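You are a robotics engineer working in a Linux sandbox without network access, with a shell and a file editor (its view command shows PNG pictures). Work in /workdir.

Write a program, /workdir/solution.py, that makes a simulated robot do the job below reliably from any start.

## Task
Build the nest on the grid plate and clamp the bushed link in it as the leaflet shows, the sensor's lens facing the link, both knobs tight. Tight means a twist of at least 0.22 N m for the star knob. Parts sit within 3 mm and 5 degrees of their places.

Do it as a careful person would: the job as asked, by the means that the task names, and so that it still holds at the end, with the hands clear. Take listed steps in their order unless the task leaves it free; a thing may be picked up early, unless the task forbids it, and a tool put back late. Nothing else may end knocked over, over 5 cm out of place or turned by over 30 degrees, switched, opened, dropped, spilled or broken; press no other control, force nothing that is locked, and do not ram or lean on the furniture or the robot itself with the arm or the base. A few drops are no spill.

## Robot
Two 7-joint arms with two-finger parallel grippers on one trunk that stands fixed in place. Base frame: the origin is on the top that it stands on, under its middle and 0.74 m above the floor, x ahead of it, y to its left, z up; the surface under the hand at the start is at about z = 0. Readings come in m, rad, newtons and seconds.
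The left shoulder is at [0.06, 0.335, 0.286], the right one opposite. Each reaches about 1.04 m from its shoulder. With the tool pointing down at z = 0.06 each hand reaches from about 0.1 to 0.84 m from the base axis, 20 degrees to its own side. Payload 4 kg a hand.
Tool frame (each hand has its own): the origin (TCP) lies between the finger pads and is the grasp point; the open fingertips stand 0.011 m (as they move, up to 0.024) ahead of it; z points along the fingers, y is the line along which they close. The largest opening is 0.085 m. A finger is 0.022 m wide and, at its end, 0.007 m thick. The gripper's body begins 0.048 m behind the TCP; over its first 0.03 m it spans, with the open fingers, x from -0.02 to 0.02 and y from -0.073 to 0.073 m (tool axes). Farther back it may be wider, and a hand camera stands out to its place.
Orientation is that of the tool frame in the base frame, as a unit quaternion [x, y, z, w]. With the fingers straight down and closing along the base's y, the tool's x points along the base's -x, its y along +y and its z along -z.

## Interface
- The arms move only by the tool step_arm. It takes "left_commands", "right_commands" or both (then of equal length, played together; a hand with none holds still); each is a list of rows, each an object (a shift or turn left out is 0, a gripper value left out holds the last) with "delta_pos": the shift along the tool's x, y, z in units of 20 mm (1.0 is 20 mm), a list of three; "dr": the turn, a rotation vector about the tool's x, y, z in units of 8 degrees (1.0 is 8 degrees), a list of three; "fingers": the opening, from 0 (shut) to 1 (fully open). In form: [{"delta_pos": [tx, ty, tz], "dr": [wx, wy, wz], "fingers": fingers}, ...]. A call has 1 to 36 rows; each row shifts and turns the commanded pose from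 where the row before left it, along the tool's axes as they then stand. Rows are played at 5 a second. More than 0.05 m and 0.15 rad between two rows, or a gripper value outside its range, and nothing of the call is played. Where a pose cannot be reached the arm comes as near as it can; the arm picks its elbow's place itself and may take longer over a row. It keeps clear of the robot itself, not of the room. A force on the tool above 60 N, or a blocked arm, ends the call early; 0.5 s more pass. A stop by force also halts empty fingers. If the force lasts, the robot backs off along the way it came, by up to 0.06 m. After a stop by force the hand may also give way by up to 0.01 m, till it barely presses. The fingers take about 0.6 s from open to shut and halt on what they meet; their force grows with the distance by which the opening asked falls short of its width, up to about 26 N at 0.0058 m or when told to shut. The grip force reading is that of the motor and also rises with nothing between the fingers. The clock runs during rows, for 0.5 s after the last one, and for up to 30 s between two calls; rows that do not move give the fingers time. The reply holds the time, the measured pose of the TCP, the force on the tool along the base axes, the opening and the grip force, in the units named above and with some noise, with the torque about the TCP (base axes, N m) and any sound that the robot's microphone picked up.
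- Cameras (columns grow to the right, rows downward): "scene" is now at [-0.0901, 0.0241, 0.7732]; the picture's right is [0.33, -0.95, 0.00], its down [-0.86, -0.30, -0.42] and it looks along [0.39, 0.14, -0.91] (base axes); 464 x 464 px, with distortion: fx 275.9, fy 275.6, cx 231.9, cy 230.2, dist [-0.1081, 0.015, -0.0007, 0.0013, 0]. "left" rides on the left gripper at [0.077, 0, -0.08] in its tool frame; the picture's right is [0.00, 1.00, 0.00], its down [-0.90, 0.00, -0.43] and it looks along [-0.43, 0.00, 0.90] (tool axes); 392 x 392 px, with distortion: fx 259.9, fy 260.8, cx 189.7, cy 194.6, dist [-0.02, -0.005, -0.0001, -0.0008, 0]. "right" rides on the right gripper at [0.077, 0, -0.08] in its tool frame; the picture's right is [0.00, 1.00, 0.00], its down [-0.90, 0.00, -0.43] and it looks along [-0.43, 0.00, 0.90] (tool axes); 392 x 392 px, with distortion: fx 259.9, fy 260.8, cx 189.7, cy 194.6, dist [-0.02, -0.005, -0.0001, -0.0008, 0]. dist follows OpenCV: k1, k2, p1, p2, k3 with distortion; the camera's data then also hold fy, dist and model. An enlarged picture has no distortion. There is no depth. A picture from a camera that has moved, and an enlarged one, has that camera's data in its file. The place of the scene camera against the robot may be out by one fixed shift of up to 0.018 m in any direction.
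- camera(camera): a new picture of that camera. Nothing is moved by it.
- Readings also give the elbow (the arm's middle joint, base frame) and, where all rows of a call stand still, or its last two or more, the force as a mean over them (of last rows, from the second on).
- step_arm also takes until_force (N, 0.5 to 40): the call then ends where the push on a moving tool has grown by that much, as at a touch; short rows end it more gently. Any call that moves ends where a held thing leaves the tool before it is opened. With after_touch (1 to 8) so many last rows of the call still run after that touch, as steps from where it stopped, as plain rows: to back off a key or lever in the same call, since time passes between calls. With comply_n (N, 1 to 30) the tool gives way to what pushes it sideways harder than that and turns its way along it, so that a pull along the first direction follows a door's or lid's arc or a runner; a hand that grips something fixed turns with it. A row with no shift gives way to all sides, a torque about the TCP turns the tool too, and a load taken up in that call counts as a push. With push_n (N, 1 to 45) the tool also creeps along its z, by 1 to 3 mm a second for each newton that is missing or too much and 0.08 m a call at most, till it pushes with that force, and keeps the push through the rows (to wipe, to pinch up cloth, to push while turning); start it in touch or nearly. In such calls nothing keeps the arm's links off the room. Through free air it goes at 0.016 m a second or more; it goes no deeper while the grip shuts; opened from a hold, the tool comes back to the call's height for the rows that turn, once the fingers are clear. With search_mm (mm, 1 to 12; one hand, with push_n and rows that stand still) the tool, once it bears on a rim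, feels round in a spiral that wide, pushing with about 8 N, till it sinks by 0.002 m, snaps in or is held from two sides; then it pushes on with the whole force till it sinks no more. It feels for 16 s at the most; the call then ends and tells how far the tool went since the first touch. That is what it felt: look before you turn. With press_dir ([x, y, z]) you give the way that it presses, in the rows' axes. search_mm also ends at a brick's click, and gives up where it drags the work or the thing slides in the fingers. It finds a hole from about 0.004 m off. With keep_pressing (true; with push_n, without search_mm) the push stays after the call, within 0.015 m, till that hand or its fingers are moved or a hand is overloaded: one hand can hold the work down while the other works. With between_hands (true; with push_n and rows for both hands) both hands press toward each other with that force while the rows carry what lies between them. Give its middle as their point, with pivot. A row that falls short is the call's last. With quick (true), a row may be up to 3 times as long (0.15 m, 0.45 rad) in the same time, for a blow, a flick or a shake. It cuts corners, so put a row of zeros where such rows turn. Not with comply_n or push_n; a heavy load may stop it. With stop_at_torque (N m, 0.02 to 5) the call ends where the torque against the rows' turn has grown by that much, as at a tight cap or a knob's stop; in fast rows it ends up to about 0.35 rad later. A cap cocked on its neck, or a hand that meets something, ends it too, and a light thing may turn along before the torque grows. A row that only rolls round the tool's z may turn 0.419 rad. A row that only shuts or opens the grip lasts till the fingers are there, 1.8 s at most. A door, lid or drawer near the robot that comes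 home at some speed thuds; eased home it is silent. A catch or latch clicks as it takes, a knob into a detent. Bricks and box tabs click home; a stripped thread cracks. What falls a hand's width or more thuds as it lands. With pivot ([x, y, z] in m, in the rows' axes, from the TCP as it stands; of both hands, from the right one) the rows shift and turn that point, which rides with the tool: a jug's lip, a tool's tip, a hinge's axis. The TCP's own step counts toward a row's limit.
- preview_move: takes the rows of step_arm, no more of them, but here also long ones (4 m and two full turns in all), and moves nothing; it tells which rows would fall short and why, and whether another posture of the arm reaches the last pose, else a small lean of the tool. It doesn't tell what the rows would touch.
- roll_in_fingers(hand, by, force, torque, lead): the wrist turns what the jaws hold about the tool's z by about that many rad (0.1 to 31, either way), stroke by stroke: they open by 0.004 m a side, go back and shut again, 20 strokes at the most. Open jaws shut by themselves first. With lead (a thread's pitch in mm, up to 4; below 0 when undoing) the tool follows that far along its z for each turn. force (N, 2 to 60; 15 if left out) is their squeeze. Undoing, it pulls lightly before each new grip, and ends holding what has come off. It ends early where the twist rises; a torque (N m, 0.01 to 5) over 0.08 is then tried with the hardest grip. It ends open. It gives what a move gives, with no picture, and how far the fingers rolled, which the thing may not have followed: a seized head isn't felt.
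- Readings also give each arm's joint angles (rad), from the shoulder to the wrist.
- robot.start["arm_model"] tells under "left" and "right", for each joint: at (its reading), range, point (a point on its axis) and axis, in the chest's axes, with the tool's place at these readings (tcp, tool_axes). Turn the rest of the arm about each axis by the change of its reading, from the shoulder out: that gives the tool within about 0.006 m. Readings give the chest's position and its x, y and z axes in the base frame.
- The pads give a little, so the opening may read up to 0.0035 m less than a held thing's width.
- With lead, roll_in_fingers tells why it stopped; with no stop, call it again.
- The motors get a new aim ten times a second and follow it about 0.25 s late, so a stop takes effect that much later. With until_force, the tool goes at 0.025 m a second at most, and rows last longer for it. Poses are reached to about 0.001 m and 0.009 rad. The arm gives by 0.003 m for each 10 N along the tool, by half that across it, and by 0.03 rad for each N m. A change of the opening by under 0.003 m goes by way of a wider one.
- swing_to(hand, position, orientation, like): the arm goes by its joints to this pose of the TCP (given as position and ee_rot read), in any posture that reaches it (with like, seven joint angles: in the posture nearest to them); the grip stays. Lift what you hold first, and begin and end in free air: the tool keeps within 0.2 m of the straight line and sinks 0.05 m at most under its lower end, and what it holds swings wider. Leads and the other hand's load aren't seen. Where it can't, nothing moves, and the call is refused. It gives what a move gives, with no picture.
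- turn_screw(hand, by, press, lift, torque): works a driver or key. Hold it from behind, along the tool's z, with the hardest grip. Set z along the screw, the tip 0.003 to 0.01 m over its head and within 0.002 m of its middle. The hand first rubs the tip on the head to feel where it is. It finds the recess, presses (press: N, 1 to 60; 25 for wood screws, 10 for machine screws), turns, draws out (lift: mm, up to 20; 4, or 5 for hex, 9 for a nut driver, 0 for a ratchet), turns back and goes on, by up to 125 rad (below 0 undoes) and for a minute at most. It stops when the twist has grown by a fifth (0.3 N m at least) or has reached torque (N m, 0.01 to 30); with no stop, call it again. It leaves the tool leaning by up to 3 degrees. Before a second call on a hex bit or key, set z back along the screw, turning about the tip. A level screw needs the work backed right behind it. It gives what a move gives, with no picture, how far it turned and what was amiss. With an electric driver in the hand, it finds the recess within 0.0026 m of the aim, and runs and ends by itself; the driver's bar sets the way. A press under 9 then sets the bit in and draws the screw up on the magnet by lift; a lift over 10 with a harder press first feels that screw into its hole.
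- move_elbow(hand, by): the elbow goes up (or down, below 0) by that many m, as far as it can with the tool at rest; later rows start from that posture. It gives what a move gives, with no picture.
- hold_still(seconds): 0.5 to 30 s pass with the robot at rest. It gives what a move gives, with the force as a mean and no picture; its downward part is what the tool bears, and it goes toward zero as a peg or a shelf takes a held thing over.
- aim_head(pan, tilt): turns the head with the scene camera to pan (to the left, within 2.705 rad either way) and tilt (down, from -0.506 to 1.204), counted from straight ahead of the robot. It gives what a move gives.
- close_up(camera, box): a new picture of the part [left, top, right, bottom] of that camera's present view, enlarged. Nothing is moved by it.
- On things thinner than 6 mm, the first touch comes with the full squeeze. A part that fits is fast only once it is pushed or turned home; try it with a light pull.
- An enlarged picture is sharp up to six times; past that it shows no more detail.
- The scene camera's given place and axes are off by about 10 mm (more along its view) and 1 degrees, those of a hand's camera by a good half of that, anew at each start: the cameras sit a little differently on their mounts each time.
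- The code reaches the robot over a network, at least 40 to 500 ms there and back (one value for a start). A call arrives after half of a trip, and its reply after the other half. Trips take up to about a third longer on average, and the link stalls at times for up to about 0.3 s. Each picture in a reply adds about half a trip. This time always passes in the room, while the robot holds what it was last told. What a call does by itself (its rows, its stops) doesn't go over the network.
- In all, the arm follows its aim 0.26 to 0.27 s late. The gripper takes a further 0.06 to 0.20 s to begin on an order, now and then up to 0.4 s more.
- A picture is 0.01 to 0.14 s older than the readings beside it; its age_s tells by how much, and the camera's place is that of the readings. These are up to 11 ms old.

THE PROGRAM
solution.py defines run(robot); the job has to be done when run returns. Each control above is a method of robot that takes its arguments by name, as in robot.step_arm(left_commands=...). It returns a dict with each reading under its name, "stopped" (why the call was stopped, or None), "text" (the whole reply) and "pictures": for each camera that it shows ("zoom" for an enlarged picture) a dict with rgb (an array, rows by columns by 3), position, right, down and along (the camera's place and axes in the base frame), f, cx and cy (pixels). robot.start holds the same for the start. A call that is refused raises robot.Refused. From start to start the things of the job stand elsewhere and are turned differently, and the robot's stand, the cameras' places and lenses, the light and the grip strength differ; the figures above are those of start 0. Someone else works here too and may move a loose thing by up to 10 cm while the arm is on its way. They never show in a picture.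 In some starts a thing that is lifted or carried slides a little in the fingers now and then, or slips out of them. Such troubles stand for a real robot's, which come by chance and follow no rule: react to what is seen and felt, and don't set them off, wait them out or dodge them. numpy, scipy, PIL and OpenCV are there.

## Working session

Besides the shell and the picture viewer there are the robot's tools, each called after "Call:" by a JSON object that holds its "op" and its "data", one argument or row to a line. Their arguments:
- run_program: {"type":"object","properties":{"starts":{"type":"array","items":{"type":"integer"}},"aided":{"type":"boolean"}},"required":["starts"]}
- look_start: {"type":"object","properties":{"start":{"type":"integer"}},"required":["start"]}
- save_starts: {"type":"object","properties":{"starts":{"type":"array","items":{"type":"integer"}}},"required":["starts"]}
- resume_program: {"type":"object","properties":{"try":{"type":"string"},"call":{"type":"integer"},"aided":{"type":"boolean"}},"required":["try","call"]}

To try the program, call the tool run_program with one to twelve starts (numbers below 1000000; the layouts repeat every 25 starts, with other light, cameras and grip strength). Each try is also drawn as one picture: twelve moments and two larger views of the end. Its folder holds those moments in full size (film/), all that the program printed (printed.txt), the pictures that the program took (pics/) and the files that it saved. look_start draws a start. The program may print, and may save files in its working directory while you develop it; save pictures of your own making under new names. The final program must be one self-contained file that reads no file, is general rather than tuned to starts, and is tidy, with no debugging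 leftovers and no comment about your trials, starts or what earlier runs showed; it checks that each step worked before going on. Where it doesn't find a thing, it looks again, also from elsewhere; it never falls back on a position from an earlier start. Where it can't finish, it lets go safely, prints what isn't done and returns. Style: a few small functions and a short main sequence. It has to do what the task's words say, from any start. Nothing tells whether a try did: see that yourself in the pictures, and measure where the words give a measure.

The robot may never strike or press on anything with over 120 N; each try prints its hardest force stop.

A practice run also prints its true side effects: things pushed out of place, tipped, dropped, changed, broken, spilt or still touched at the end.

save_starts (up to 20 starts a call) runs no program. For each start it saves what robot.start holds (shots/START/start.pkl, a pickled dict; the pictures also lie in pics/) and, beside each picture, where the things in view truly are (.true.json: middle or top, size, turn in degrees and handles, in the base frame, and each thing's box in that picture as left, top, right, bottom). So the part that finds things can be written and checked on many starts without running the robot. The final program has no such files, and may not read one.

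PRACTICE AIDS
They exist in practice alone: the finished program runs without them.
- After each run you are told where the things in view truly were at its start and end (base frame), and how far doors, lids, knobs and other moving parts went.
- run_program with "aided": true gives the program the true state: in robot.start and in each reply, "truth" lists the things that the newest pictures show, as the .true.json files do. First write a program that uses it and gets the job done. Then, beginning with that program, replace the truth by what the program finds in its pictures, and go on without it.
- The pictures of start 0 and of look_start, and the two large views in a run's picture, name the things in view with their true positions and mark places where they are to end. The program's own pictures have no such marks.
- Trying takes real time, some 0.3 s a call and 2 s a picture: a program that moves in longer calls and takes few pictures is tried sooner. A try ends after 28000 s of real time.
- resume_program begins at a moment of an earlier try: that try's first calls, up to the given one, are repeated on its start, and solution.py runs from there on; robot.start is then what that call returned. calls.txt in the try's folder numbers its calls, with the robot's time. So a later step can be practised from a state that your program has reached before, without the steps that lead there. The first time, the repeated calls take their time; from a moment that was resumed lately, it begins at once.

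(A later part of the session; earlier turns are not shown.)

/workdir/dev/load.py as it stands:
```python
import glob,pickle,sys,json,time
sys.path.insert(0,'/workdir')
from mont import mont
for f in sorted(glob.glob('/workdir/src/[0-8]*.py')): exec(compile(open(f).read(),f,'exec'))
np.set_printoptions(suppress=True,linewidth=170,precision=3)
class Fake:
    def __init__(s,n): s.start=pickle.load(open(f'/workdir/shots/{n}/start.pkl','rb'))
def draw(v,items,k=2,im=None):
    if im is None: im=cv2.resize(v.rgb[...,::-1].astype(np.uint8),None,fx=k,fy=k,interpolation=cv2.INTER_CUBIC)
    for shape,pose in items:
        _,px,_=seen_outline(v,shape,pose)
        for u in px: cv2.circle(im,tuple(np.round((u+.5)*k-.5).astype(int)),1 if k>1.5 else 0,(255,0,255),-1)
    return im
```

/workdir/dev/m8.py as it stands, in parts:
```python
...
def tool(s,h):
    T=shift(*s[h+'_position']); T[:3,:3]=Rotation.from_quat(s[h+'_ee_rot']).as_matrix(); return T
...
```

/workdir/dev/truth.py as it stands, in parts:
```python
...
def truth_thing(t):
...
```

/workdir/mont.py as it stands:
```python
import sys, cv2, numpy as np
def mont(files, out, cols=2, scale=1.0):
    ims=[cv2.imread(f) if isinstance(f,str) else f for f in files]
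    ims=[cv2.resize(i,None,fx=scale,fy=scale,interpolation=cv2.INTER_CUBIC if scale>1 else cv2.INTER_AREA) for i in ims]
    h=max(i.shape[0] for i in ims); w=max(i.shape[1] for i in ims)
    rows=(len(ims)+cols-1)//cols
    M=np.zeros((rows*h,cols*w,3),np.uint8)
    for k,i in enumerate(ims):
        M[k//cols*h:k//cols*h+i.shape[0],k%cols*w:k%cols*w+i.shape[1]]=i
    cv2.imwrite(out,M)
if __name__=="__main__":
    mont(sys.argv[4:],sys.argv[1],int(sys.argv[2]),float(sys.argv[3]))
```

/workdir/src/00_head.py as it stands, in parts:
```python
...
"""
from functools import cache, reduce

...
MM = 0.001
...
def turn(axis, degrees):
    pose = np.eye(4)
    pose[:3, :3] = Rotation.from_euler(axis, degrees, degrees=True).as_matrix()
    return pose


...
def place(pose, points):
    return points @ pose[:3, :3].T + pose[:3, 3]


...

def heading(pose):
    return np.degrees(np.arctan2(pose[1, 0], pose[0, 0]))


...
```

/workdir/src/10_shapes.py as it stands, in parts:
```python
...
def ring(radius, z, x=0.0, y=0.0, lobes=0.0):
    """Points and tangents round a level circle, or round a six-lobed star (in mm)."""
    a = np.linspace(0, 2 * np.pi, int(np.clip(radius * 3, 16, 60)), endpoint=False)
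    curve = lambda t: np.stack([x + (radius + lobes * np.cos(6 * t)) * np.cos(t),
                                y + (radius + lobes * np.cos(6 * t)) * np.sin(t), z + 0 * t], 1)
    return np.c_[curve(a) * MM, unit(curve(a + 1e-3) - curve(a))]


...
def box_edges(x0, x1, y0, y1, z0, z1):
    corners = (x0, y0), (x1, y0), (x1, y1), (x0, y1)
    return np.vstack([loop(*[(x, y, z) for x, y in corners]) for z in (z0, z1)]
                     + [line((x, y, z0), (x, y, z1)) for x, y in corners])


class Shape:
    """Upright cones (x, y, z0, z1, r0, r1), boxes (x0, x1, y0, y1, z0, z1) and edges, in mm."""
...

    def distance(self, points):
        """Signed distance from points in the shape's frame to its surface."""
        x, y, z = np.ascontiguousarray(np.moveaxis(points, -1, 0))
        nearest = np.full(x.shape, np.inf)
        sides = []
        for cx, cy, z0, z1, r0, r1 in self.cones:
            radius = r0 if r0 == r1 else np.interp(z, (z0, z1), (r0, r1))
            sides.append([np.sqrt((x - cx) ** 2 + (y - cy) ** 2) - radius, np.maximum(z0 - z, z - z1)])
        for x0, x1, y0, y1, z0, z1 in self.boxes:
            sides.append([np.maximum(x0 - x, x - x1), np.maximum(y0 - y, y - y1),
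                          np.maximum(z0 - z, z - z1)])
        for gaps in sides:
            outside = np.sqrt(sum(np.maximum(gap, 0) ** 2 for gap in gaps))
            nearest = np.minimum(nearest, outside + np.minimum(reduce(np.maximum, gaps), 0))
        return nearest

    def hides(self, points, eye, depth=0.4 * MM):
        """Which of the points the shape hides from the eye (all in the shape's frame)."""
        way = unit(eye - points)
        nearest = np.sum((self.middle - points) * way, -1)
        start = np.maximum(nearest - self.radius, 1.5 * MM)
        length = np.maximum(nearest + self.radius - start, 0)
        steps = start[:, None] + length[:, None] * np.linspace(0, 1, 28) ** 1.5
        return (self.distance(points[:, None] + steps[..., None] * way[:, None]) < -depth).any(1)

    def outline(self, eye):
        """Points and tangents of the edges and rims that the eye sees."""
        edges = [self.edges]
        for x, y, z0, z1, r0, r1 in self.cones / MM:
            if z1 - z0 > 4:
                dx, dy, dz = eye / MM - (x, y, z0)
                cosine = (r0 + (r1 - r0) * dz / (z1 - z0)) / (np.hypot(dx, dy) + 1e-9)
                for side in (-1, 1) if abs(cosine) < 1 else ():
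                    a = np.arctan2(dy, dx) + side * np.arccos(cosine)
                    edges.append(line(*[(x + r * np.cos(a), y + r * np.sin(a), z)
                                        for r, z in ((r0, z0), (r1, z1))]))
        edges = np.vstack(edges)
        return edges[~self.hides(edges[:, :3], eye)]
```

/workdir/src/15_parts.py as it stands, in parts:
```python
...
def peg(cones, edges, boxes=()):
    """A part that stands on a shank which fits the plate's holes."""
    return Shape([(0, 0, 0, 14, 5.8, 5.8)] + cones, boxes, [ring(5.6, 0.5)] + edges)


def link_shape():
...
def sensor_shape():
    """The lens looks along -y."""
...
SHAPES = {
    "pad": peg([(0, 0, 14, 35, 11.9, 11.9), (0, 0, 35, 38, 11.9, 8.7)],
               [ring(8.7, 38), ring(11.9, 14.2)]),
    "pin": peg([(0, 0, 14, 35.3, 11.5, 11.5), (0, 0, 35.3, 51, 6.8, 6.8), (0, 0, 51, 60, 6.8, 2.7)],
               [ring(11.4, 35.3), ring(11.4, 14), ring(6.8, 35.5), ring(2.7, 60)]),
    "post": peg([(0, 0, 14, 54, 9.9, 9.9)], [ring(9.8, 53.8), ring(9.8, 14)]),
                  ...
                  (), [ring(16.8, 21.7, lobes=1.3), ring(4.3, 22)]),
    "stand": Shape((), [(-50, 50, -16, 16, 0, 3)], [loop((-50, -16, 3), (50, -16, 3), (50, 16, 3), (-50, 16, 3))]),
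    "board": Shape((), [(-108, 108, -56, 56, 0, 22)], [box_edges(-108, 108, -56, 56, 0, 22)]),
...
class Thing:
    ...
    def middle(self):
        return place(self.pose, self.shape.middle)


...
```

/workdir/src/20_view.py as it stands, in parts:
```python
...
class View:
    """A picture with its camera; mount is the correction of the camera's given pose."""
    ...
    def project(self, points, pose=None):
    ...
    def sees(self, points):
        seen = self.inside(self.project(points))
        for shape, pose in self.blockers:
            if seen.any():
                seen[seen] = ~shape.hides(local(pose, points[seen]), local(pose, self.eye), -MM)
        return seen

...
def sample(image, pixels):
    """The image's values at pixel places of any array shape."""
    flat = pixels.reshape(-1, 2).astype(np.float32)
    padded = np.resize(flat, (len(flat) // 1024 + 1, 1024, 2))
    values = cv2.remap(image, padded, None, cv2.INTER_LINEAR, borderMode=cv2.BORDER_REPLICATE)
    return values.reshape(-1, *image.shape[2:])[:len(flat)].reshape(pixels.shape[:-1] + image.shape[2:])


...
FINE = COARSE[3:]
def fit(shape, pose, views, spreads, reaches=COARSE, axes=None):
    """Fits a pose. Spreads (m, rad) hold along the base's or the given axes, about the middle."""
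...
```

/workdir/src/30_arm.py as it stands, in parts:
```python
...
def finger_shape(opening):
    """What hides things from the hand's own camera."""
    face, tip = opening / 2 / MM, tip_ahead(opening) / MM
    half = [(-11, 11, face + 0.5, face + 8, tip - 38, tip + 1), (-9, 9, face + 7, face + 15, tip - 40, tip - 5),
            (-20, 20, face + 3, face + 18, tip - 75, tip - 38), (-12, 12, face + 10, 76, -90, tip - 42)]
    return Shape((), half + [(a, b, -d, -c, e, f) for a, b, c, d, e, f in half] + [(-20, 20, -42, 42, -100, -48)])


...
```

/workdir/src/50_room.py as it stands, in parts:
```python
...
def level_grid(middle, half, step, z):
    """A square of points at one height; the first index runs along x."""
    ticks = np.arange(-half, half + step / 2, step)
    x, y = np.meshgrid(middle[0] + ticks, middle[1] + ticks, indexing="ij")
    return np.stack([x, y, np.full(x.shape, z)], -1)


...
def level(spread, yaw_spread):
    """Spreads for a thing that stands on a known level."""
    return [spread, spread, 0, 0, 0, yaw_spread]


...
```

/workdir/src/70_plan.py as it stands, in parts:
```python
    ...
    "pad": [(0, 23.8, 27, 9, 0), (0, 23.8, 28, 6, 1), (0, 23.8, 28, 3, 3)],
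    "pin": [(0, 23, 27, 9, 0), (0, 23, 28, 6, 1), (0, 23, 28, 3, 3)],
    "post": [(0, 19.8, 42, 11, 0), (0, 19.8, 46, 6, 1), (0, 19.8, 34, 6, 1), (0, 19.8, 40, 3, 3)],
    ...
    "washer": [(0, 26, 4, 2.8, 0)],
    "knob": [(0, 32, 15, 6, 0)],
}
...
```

```bash
cd /workdir && grep -E "^(pad|pin|post|left|right)|inhand| in t|search t" runs/007_start2/printed.txt | grep -v -E "^(left_|right_)" | cut -c1-150 | tail -22; python3 - <<'E'
exec(open('dev/load.py').read())
d=pickle.load(open('runs/007_start0/log.pkl','rb'))
ims=[];seen={}
for e in d['log']:
    t=e['tag'].split()
    if len(t)==2 and 'dist' not in e['pic'] or (len(t)==2 and not np.any(e['pic'].get('dist'))):
        if t[1] in('pin','post','knob','sensor') :
            k=(t[1],t[0]); seen[k]=seen.get(k,0)+1
            if seen[k]==(2 if t[0]=='hand' else 1): ims.append(e['pic']['rgb'][...,::-1].copy())
mont(ims,'v/a.png',3,1.2)
E
```

```text
    inhand [-0.362  0.408  0.43 ] [ 0.029  0.533 -0.   ] 0.87
left arm fell short by 276 mm: stopped in row 10 (left hand): the held thing left the tool; the commanded pose is now the measured one
    inhand [-0.638  0.097 -0.353] [-0.03   0.336 -0.   ] 0.26
     in t 180.8 err [ 1.16 -0.89 -2.01] [ 0.05  0.16 -0.03] F [0.0, -0.1, -0.6] T [0.01, 0.01, -0.02] open 0.0001 17.5 None
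pad [0.463 0.395 0.   ] left cost 1.9 tilt -10 18:45:08
    inhand [-0.15   0.388  0.345] [-0.     0.725 -0.   ] 0.87
    inhand [ 0.198  0.401 -0.477] [-0.073 -0.17  -0.   ] 0.88
     in t 223.5 err [ 0.69  0.03 -0.61] [-0.04  0.02 -0.  ] F [-0.2, 0.1, -1.5] T [0.0, -0.02, 0.0] open 0.0239 21.6 None
pin [0.515 0.426 0.   ] left cost 0.8 tilt 0 18:46:01
    inhand [-1.025  0.005  0.634] [ 0.221  0.786 -0.   ] 0.61
    inhand [-0.011  0.071 -0.346] [ 0.164 -0.274  0.   ] 0.59
     in t 269.4 err [-0.21  0.27 -0.51] [-0.01 -0.09 -0.06] F [1.2, -0.2, 2.1] T [-0.06, -0.01, 0.0] open 0.0237 21.6 None
pin [0.45  0.522 0.   ] left cost 2.5 tilt -20 18:46:59
    inhand [-0.815 -0.214  0.684] [0.041 0.479 0.   ] 0.63
    inhand [-0.072 -0.064  0.024] [ 0.086 -0.49  -0.   ] 0.58
     in t 312.2 err [-0.01 -0.06 -0.41] [-0.05  0.13  0.21] F [-0.4, -0.4, 0.7] T [-0.01, -0.01, -0.02] open 0.0236 21.6 None
post [0.156 0.362 0.   ] right cost 1.4 tilt -20 18:47:53
    inhand [-0.249 -0.04   0.288] [0.075 0.432 0.   ] 0.69
    inhand [-0.314 -0.014  0.4  ] [0.075 0.406 0.   ] 0.69
     in t 364.9 err [-0.    0.36 -0.31] [-0.01 -0.12  0.  ] F [0.3, -4.0, -0.2] T [-0.1, -0.03, 0.0] open 0.0195 22.0 None
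post [0.116 0.274 0.   ] right cost 1.5 tilt -20 18:48:57
  File "solution.py", line 676, in travel
```

View /workdir/v/a.png

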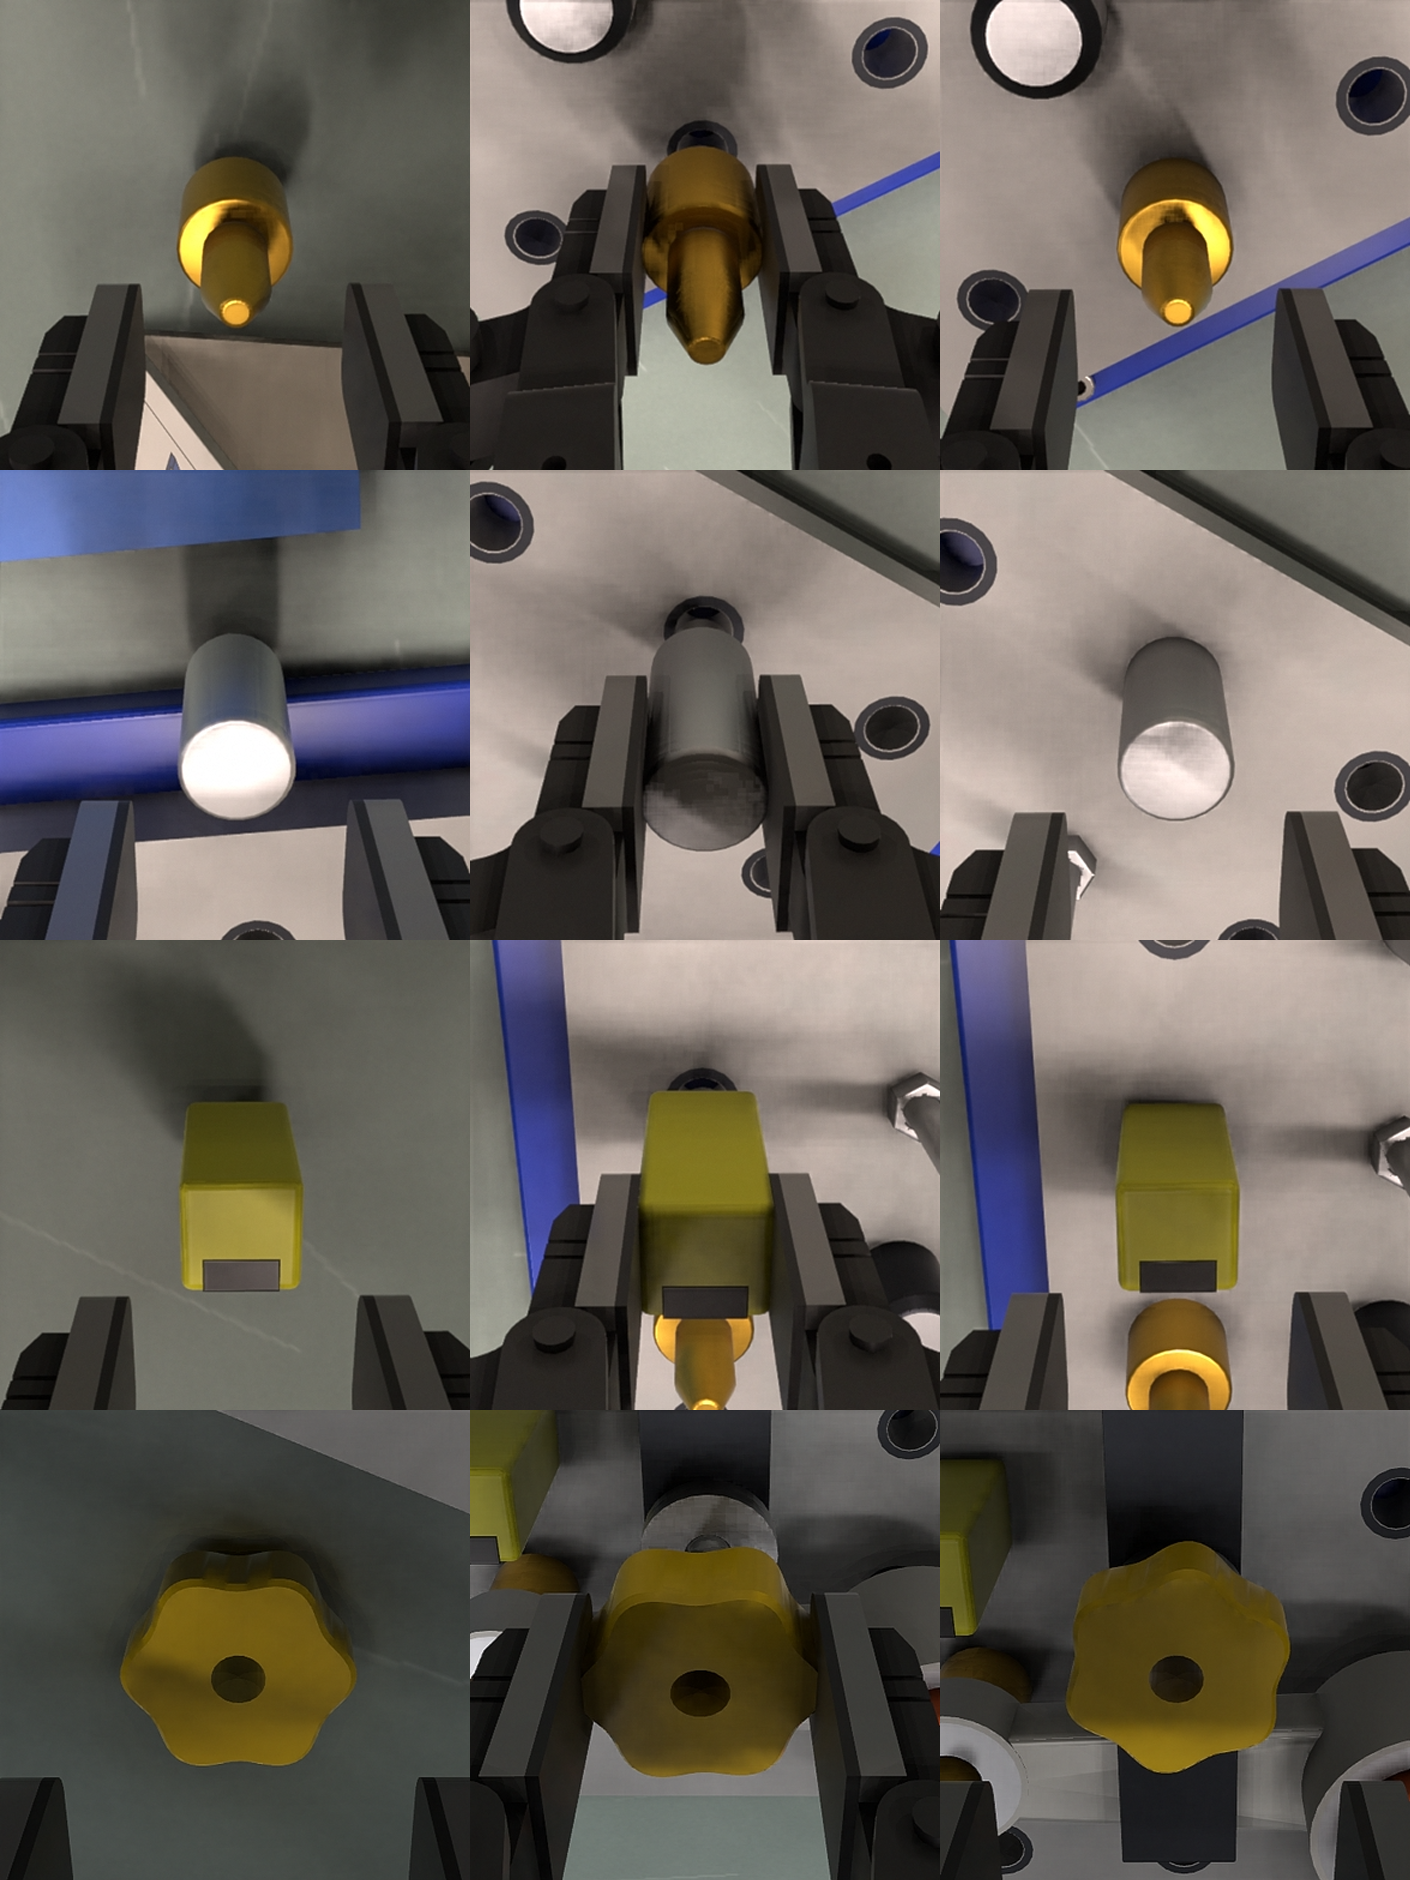

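```bash
cd /workdir && cat > dev/lv.py <<'E'
def views_of(run):
    d=pickle.load(open(f'/workdir/runs/{run}/log.pkl','rb')); out=[]
    for e in d['log']:
        v=View(e['pic']); v.e=e; v.tag=e['tag']; v.cam=e['cam']
        if e['cam']=='scene': v.pose=v.given@d['scene']
        else:
            v.tool=e['tool']; v.given=e['given']; v.pose=v.given@d['mounts'][e['cam']]
            v.blockers=[(finger_shape(e['rd'][e['cam']+'_opening']),v.tool)]
        v.zoom=not np.any(v.dist); out.append(v)
    return d,out
E
cat > dev/m9.py <<'E'
exec(open('/workdir/dev/load.py').read()); exec(open('/workdir/dev/lv.py').read())
from scipy.optimize import minimize
B={
'pad':(lambda p:peg([(0,0,14,p[1],p[0],p[0]),(0,0,p[1],38,p[0],p[2])],[ring(p[2],38),ring(p[3],p[4])]),[11.9,35,8.7,11.9,14.2]),
'pin':(lambda p:peg([(0,0,14,p[1],p[0],p[0]),(0,0,p[1],p[3],p[2],p[2]),(0,0,p[3],60,p[2],p[4])],[ring(p[5],p[1]),ring(p[6],p[7]),ring(p[4],60)]),[11.9,36,6.8,51,2.7,11.6,11.7,14.2]),
'post':(lambda p:peg([(0,0,14,p[1],p[0],p[0]),(0,0,p[1],54,p[0],p[2])],[ring(p[2],54),ring(p[0],p[1]),ring(p[3],p[4])]),[10,53,9.2,9.9,14.3]),
'knob':(lambda p:Shape([(0,0,0,8,9,9)]+[(0,0,z,z+3.5,15.3,15.3) for z in(8,11.5,15,18.5)],(),[ring(p[0],p[1],lobes=p[2]),ring(p[3],22),ring(p[4],p[5],lobes=p[2])]),[16.8,21.7,1.3,4.3,16.8,9]),
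'strap':(lambda p:Shape((),[(-p[0],p[0],-p[1],p[1],0,12)],[box_edges(-p[0],p[0],-p[1],p[1],0,12),ring(p[2],12)]),[12,62,5.2]),
'washer':(lambda p:Shape([(0,0,0,6,p[0],p[0])],(),[ring(p[1],6),ring(p[2],6),ring(p[3],0)]),[13,13,4.4,13]),
'bush':(lambda p:Shape([(0,0,1.5,25.5,14.1,14.1),(0,0,25.5,34.5,17.9,17.9)],(),[ring(p[0],p[1]),ring(p[2],p[3]),ring(14.1,1.8),ring(p[4],p[6]),ring(p[5],p[6])]),[17.8,33.6,17.8,25.7,7.3,5.2,35.2]),
}
V=views_of('007_start0')[1]+views_of('007_start2')[1]
for kind in sys.argv[1:]:
    items=[]
    for v in V:
        t=v.tag.split()
        if not v.zoom or len(t)!=2 or t[1]!=kind: continue
        if t[0]=='hand': pose=v.tool@v.e['grips'][v.cam][1]
        else:
            c=[p for k,p,pl in v.e['things'] if k==kind and pl==(t[0]=='placed')]
            pose=min(c,key=lambda p:np.linalg.norm(v.project(p[:3,3])-196))
        sh=B[kind][0](B[kind][1]); sp=level(.002,.2 if kind in('knob','strap') else 0)
        pose,share=max((fit(sh,pose@turn('z',a),[v],sp) for a in((0,15,30,45) if kind=='knob' else (0,))),key=lambda x:x[1])
        if share>.4: items.append([v,pose,sp])
    def score(p):
        sh=B[kind][0](p); return np.mean([fit(sh,pose,[v],sp,FINE[2:])[1] for v,pose,sp in items])
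    p=np.array(B[kind][1],float); best=score(p); print(kind,len(items),best)
    for step in(.8,.4,.2,.2,.1):
        for i in range(len(p)):
            for sg in(1,-1):
                while True:
                    q=p.copy(); q[i]+=sg*step; s=score(q)
                    if s>best+.001: best,p=s,q
                    else: break
    print(kind,p,best)
    sh=B[kind][0](p); ims=[]
    for v,pose,sp in items:
        pose=fit(sh,pose,[v],sp)[0]
        n,s=fit(sh,pose,[v],[.003,.003,.003,0,0,0])
        print('  ',v.tag,(n[:3,3]-pose[:3,3])*1000,round(s,2))
        ims.append(draw(v,[(sh,pose)],1.4))
    mont(ims[:4],f'v/m_{kind}.png',4,1)
E
export OMP_NUM_THREADS=1 OPENBLAS_NUM_THREADS=1; (python3 dev/m9.py pad post washer strap > /tmp/a.txt 2>&1 & python3 dev/m9.py pin knob bush > /tmp/b.txt 2>&1; wait); cat /tmp/a.txt /tmp/b.txt; python3 mont.py v/a.png 1 0.85 v/m_pin.png v/m_knob.png v/m_bush.png v/m_post.png
```

```text
pad 22 0.8196036085898296
pad [11.9 35.   8.5 11.9 14.4] 0.8420658366927731
   hover pad [-0.185 -0.038 -0.243] 0.92
   hand pad [0.026 0.005 0.021] 0.88
   hand pad [-0.093 -0.162  0.17 ] 0.86
   placed pad [ 0.057  0.101 -0.152] 0.86
   hover pad [-0.256  0.175 -0.341] 0.91
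   hand pad [-0.42   0.296 -0.324] 0.8
   hand pad [-0.476  0.023 -0.275] 0.57
   placed pad [-0.177  0.004 -0.19 ] 0.71
   hover pad [-0.054 -0.01  -0.092] 0.94
   hand pad [-0.051 -0.015 -0.057] 0.84
   hand pad [-0.276  0.112 -0.309] 0.86
   placed pad [ 0.137 -0.076  0.262] 0.89
   hover pad [0.367 1.089 1.802] 0.82
   hand pad [-0.037 -0.208 -0.268] 0.76
   hand pad [-0.104 -0.028 -0.147] 0.84
   placed pad [0.068 0.02  0.154] 0.89
   hover pad [0.098 0.013 0.144] 0.91
   hand pad [0.358 0.056 0.319] 0.89
   hover pad [0.089 0.121 0.214] 0.9
   hand pad [0.29  0.373 0.403] 0.89
   hand pad [ 0.154 -0.149  0.187] 0.9
   placed pad [ 0.099 -0.097  0.204] 0.86
post 12 0.6842223791353987
post [10.  53.2  9.3  9.9 13.7] 0.7269160646077032
   hover post [-0.007 -0.142 -0.324] 0.78
   hand post [0.011 0.037 0.06 ] 0.72
   hand post [-0.074 -0.046 -0.117] 0.8
   placed post [-0.298 -0.189 -0.765] 0.83
   hover post [-0.446 -0.296 -1.355] 0.79
   hand post [-0.055 -0.036 -0.089] 0.8
   hand post [-0.004 -0.003 -0.007] 0.81
   placed post [-0.4   -0.257 -1.025] 0.82
   hover post [-0.529  0.374 -1.044] 0.6
   hand post [-0.129  0.09  -0.113] 0.59
   hand post [-0.278  0.171 -0.259] 0.58
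   placed post [-0.097  0.055 -0.13 ] 0.68
washer 8 0.873245174511355
washer [13.  13.   4.5 13. ] 0.8888446711497076
   hover washer [-0.036 -0.12  -0.295] 0.96
   hand washer [-0.051 -0.182 -0.306] 0.89
   hand washer [-0.141 -0.006 -0.23 ] 0.9
   placed washer [-0.239 -0.    -0.531] 0.86
   hover washer [-0.047 -0.169 -0.412] 0.95
   hand washer [-0.067 -0.285 -0.501] 0.86
   hand washer [-0.164 -0.011 -0.274] 0.86
   placed washer [-0.216 -0.006 -0.514] 0.87
strap 8 0.7589880424518408
strap [11.9 61.3  5. ] 0.863393600347674
   hover strap [ 0.003 -0.001 -0.007] 0.88
   hand strap [ 0.006 -0.008  0.013] 0.85
   hand strap [ 0.331 -0.012  0.119] 0.88
   placed strap [-0.012  0.002 -0.05 ] 0.87
   hover strap [ 0.007 -0.038  0.2  ] 0.89
   hand strap [ 0.005 -0.019  0.082] 0.85
   hand strap [0.01  0.001 0.018] 0.85
   placed strap [0.039 0.001 0.195] 0.85
pin 16 0.6727334295388079
pin [11.9 35.5  6.6 51.8  2.9 11.2 11.7 13.4] 0.783299468698922
   hover pin [-0.002  0.035  0.082] 0.78
   hand pin [ 0.027 -0.277 -0.365] 0.83
   hand pin [-0.092 -0.19  -0.265] 0.77
   placed pin [0.006 0.021 0.042] 0.88
   hover pin [-0.216 -0.344 -0.637] 0.84
   hand pin [-0.165 -0.252 -0.402] 0.78
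   hand pin [-0.275  0.242 -0.354] 0.81
   placed pin [ 0.097 -0.086  0.189] 0.85
   hover pin [0.001 0.001 0.002] 0.82
   hand pin [-0.036 -0.049 -0.073] 0.77
   hand pin [ 0.044 -0.164  0.187] 0.72
   placed pin [ 0.033 -0.158  0.317] 0.75
   hover pin [-0.006  0.005 -0.008] 0.76
   hand pin [-0.068  0.051 -0.058] 0.8
   hand pin [-0.014  0.025 -0.014] 0.84
   placed pin [-0.195  0.326 -0.376] 0.66
knob 8 0.685861424627839
knob [16.7 22.1  1.2  4.3 17.4  9.7] 0.8131305039226544
   hover knob [0.059 0.019 0.127] 0.82
   hand knob [-0.174 -0.058 -0.229] 0.81
   hand knob [-0.077  0.005 -0.098] 0.85
   placed knob [ 0.28  -0.021  0.538] 0.71
   hover knob [ 0.458 -0.381  1.241] 0.85
   hand knob [-0.063  0.047 -0.093] 0.88
   hand knob [-0.059  0.001 -0.076] 0.88
   placed knob [ 0.237 -0.01   0.487] 0.77
bush 4 0.7609953377082674
bush [17.9 33.2 17.8 25.3  7.3  5.2 35.1] 0.7823308763169481
   hover bush [ 0.106 -0.044 -0.271] 0.82
   hand bush [-0.089  0.032  0.148] 0.77
   hand bush [0.03  0.202 0.298] 0.78
   placed bush [-0.091 -0.436 -1.01 ] 0.79
```

View /workdir/v/a.png

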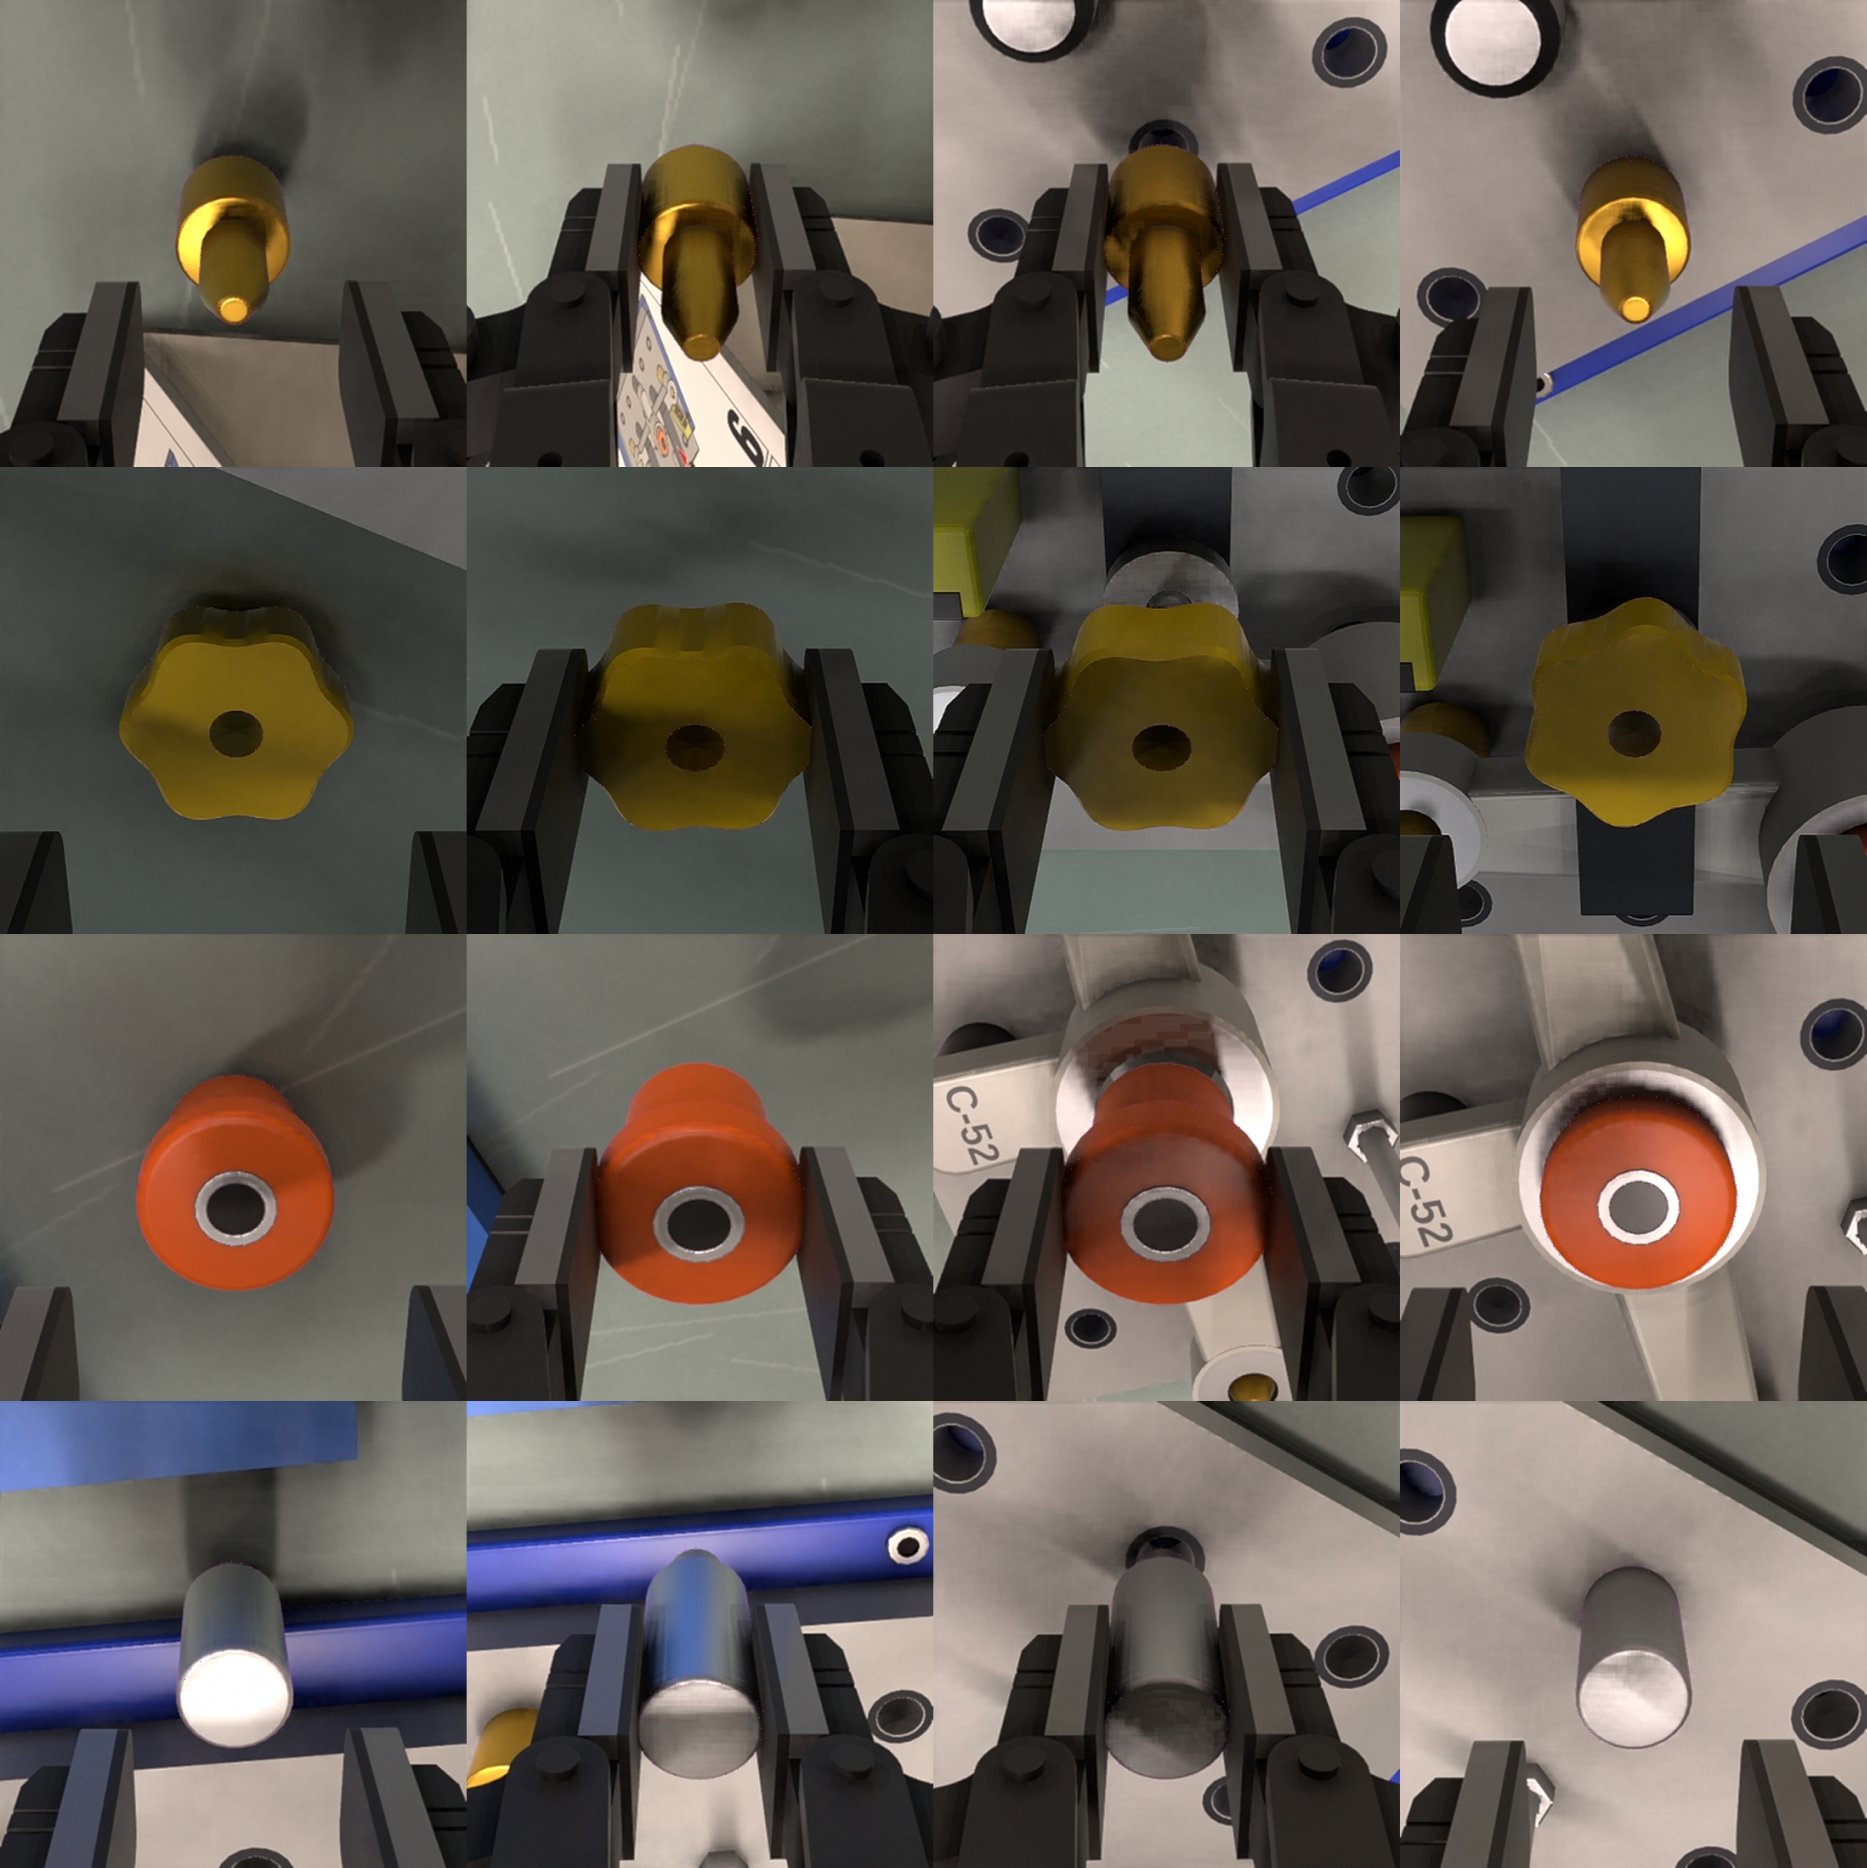

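```bash
cd /workdir && python3 - <<'E'
p='src/15_parts.py'; s=open(p).read()
old=s[s.index('    "pad": peg('):s.index('    "stand": Shape')]
new='''    "pad": peg([(0, 0, 14, 35, 11.9, 11.9), (0, 0, 35, 38, 11.9, 8.5)], [ring(8.5, 38), ring(11.9, 14.3)]),
    "pin": peg([(0, 0, 14, 35.5, 11.9, 11.9), (0, 0, 35.5, 51.8, 6.6, 6.6), (0, 0, 51.8, 60, 6.6, 2.9)],
               [ring(11.3, 35.5), ring(11.8, 13.8), ring(2.9, 60)]),
    "post": peg([(0, 0, 14, 53.2, 10, 10), (0, 0, 53.2, 54, 10, 9.3)],
                [ring(9.3, 54), ring(10, 53.2), ring(9.9, 13.9)]),
    "sensor": sensor_shape(),
    "link": link_shape(),
    "bush": Shape([(0, 0, 0, 25.5, 14.1, 14.1), (0, 0, 25.5, 34.5, 17.9, 17.9)], (),
                  [ring(17.9, 33.3), ring(17.8, 25.5), ring(14.1, 1.8), ring(7.3, 35.1), ring(5.2, 35.1)]),
    "strap": Shape((), [(-11.9, 11.9, -61.3, 61.3, 0, 12)], [box_edges(-11.9, 11.9, -61.3, 61.3, 0, 12), ring(5, 12)]),
    "washer": Shape([(0, 0, 0, 6, 13, 13)], (), [ring(13, 6), ring(4.5, 6), ring(13, 0)]),
    "knob": Shape([(0, 0, 0, 9, 9, 9)] + [(0, 0, z, z + 3.25, 15.8, 15.8) for z in (9, 12.25, 15.5, 18.75)], (),
                  [ring(16.7, 22, lobes=1.2), ring(4.3, 22), ring(17.2, 9.4, lobes=1.2)]),
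'''
s=s.replace(old,new); open(p,'w').write(s)
p='src/70_plan.py'; s=open(p).read()
s=s.replace('"pin": [(0, 23, 27, 9, 0), (0, 23, 28, 6, 1), (0, 23, 28, 3, 3)]','"pin": [(0, 23.8, 27, 9, 0), (0, 23.8, 28, 6, 1), (0, 23.8, 28, 3, 3)]').replace('(0, 32, 15, 6, 0)','(0, 33.4, 15, 6, 0)')
open(p,'w').write(s)
E
cat > dev/c1.py <<'E'
exec(open('/workdir/dev/load.py').read()); exec(open('/workdir/dev/lv.py').read()); exec(open('/workdir/dev/truth.py').read())
import collections
S=collections.defaultdict(list)
for run in('007_start0','007_start2','006_start7','006_start8'):
    d,V=views_of(run); W={}
    for cam in('left','right','scene'):
        v=[v for v in V if v.cam==cam and (cam!='scene' or v.zoom)][0]
        px=v.project(place(d['plate'],level_grid((0,0),.09,.005,0).reshape(-1,3)))
        W[cam]=np.median(sample(v.rgb,px),0)
    print(run,W)
    for v in V:
        if v.tag not in('cal','survey','scene'): continue
        for t in v.e['rd']['truth']:
            x=truth_thing(t)
            if x is None or 'box' not in t and 0: continue
            p=place(x.pose,np.array([0,0,{'pad':.022,'pin':.024}.get(x.kind,x.shape.middle[2])])+{'link':[.05,0,-.002],'strap':[0,.03,0],'washer':[.009,0,0],'stand':[0,0,0],'knob':[.009,0,.008],'bush':[.011,0,.012]}.get(x.kind,[0,0,0]))
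            if v.cam=='scene' or not v.sees(p[None])[0]: continue
            c=sample(v.rgb,v.project(p[None]))[0]
            bg=np.median(sample(v.rgb,v.project(level_grid(p,.05,.005,0).reshape(-1,3))),0)
            l=np.log((c+6)/(W[v.cam]+6)); lb=np.log((bg+6)/(W[v.cam]+6))
            S[x.kind].append([l[0]-l[1],l[2]-l[1],l[1],l[1]-lb[1]]); S['table'].append([lb[0]-lb[1],lb[2]-lb[1],lb[1],0])
for k,v in S.items(): print(k,len(v),*['\t'+str(np.round(np.percentile(np.array(v)[:,i],[10,25,50,75,90]),2)) for i in range(4)])
E
python3 dev/c1.py
```

```text
007_start0 {'left': array([236.727, 219.004, 208.812], dtype=float32), 'right': array([152.688, 150.112, 148.617], dtype=float32), 'scene': array([145.438, 147.501, 145.032], dtype=float32)}
007_start2 {'left': array([226.156, 221.219, 210.439], dtype=float32), 'right': array([185.   , 179.974, 171.539], dtype=float32), 'scene': array([168.438, 162.246, 153.98 ], dtype=float32)}
006_start7 {'left': array([220.922, 207.801, 188.941], dtype=float32), 'right': array([202.793, 188.906, 169.793], dtype=float32), 'scene': array([161.688, 147.438, 132.117], dtype=float32)}
006_start8 {'left': array([175.311, 175.438, 174.016], dtype=float32), 'right': array([156.812, 153.455, 151.   ], dtype=float32), 'scene': array([129.789, 127.5  , 121.812], dtype=float32)}
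pad 55 	[-0.1  -0.06 -0.02 -0.01 -0.  ] 	[0.03 0.03 0.05 0.07 0.11] 	[-2.1  -1.9  -1.12 -0.    0.12] 	[-1.64 -1.47 -0.7   0.39  0.52]
table 226 	[-0.12 -0.09 -0.08 -0.07 -0.05] 	[-0.06 -0.05 -0.03 -0.01  0.1 ] 	[-0.61 -0.47 -0.37 -0.29 -0.23] 	[0. 0. 0. 0. 0.]
pin 15 	[0.15 0.2  0.23 0.24 0.25] 	[-1.49 -1.1  -1.   -0.86 -0.81] 	[-1.08 -0.95 -0.8  -0.55 -0.37] 	[-0.6  -0.52 -0.49 -0.13  0.1 ]
post 47 	[-0.1  -0.08 -0.06 -0.05 -0.03] 	[-0.02 -0.01  0.01  0.05  0.21] 	[-0.83 -0.67 -0.6  -0.48  0.17] 	[-0.35 -0.3  -0.26 -0.09  0.52]
washer 20 	[-0.08 -0.06 -0.02 -0.01 -0.  ] 	[0.01 0.02 0.05 0.06 0.11] 	[-0.64 -0.12  0.11  0.15  0.21] 	[0.03 0.26 0.45 0.55 0.64]
knob 23 	[-0.08 -0.03 -0.01  0.14  0.16] 	[-1.48 -1.14 -1.01 -0.76 -0.59] 	[-0.    0.13  0.15  0.16  0.21] 	[0.3  0.32 0.37 0.4  0.46]
board 5 	[-0.51 -0.46 -0.46 -0.44 -0.34] 	[0.49 0.55 0.55 0.56 0.57] 	[-0.7  -0.69 -0.66 -0.55 -0.48] 	[-0.    0.    0.02  0.03  0.03]
sensor 26 	[0.   0.01 0.01 0.01 0.02] 	[-1.61 -1.54 -1.33 -1.2  -1.07] 	[-0.47 -0.4  -0.29 -0.03  0.07] 	[-0.1   0.04  0.23  0.43  0.47]
bush 10 	[0.14 0.26 0.39 0.56 0.66] 	[-0.53 -0.36 -0.22 -0.14 -0.05] 	[-0.77 -0.55 -0.3  -0.24 -0.17] 	[-0.23 -0.08  0.07  0.16  0.21]
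stand 3 	[-0.25 -0.24 -0.22 -0.21 -0.21] 	[0.39 0.4  0.41 0.42 0.42] 	[-0.51 -0.5  -0.48 -0.45 -0.43] 	[-0.09 -0.09 -0.08 -0.08 -0.07]
strap 20 	[-0.03 -0.03 -0.02 -0.02 -0.01] 	[0.05 0.05 0.08 0.08 0.09] 	[-1.52 -1.49 -1.4  -1.2  -0.97] 	[-1.23 -1.17 -1.07 -0.8  -0.64]
link 2 	[-0.01 -0.01 -0.01 -0.   -0.  ] 	[-0.02 -0.02 -0.02 -0.02 -0.02] 	[-0.66 -0.57 -0.42 -0.28 -0.19] 	[-0.34 -0.25 -0.1   0.05  0.14]
```

```bash
cd /workdir && python3 - <<'E'
p='src/10_shapes.py'; s=open(p).read()
old=s[s.index("    def hides(self"):s.index("    def outline(self")]
new='''    def hides(self, points, eye, depth=0.4 * MM):
        """Which points' lines to the eye pass that deep through the shape (all in its frame)."""
        way = eye - points + 1e-9
        start = 1.5 * MM / np.linalg.norm(way, axis=1)
        hidden = np.zeros(len(points), bool)
        for box in self.boxes:
            low, high = (box[::2] + depth - points) / way, (box[1::2] - depth - points) / way
            hidden |= (np.maximum(np.minimum(low, high).max(1), start) < np.minimum(np.maximum(low, high).min(1), 1))
        for x, y, z0, z1, r0, r1 in self.cones:
            low, high = (z0 + depth - points[:, 2]) / way[:, 2], (z1 - depth - points[:, 2]) / way[:, 2]
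            enter, leave = np.maximum(np.minimum(low, high), start), np.minimum(np.maximum(low, high), 1)
            dx, dy = points[:, 0] - x, points[:, 1] - y
            closest = np.clip(-(dx * way[:, 0] + dy * way[:, 1]) / (way[:, 0] ** 2 + way[:, 1] ** 2), enter, leave)
            for t in [closest] if r0 == r1 else [closest, enter, leave]:
                radius = r0 + (r1 - r0) * (points[:, 2] + t * way[:, 2] - z0) / (z1 - z0) - depth
                hidden |= (enter < leave) & ((dx + t * way[:, 0]) ** 2 + (dy + t * way[:, 1]) ** 2 < radius ** 2)
        return hidden

'''
s=s.replace(old,new)
s=s.replace('''    def distance(self, points):''','''    @cached_property
    def core(self):
        """Points spread through the thick of the shape."""
        points = self.middle + self.size * (np.random.default_rng(0).random((1500, 3)) - 0.5)
        depths = self.distance(points)
        return points[depths < 0.3 * depths.min()][:40]

    def distance(self, points):''')
open(p,'w').write(s)
p='src/00_head.py'; s=open(p).read()
s=s.replace("import cache, reduce","import cache, cached_property, reduce")
s=s.replace('''def heading(pose):''','''def ramp(values, low, high):
    return np.clip((values - low) / (high - low), 0, 1)


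def heading(pose):''')
open(p,'w').write(s)
E
cat > dev/m10.py <<'E'
exec(open('/workdir/dev/load.py').read()); exec(open('/workdir/dev/lv.py').read())
d,V=views_of('007_start0'); ims=[]
for v in V:
    if v.tag=='hover washer' and not v.zoom or v.tag=='survey':
        for k,p,pl in v.e['things'] if v.tag!='survey' else V[-1].e['things']:
            if k in('board','stand'):
                q,s=fit(SHAPES[k],p,[v],level(.003,.03))
                if s<.5: continue
                g=level_grid((0,0),.125,.0005,SHAPES[k].size[2] if k=='board' else .008)
                im=sample(v.rgb,v.project(place(q,g)))[...,::-1].astype(np.uint8).copy()
                if k=='board':
                    dark=(im.sum(-1)<.45*np.median(im[100:400,170:330].sum(-1)))[40:460,150:350]
                    n,l,st,c=cv2.connectedComponentsWithStats(dark.astype(np.uint8))
                    print(s,[(round((y+40)*.5-125,1),round((x+150)*.5-125,1),round(np.sqrt(a/np.pi)*.5,1)) for (x,y),a in zip(c[1:].tolist(),st[1:,4].tolist()) if 200<a<1500])
                ims.append(im)
ims+=[v.rgb[...,::-1].astype(np.uint8) for v in V if v.tag=='hand washer'][::2]
mont(ims[-8:],'v/a.png',4,.9)
E
python3 dev/m10.py
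```

```text
0.8968087285103622 [(-27.1, -28.9, np.float64(5.7)), (-27.1, 29.1, np.float64(5.6)), (26.9, -28.8, np.float64(5.7)), (27.0, 29.0, np.float64(5.7)), (80.9, -28.8, np.float64(5.8)), (80.9, 29.2, np.float64(5.8))]
0.8972290703515963 [(-81.0, -29.2, np.float64(5.5)), (-81.0, 29.0, np.float64(5.5)), (-27.1, -29.1, np.float64(5.6)), (-27.2, 29.0, np.float64(5.7)), (26.7, -29.0, np.float64(5.8)), (26.7, 29.0, np.float64(5.9)), (80.7, -28.8, np.float64(5.9)), (80.6, 29.1, np.float64(5.9))]
0.8993828558484843 [(-40.6, -0.2, np.float64(10.3)), (26.8, -29.1, np.float64(5.8)), (76.1, 37.0, np.float64(10.0)), (80.9, -29.1, np.float64(5.8))]
0.7717187873953707 [(-27.1, 29.5, np.float64(6.2))]
0.8014526318239942 [(26.6, 29.3, np.float64(6.2)), (80.2, -28.7, np.float64(6.1))]
```

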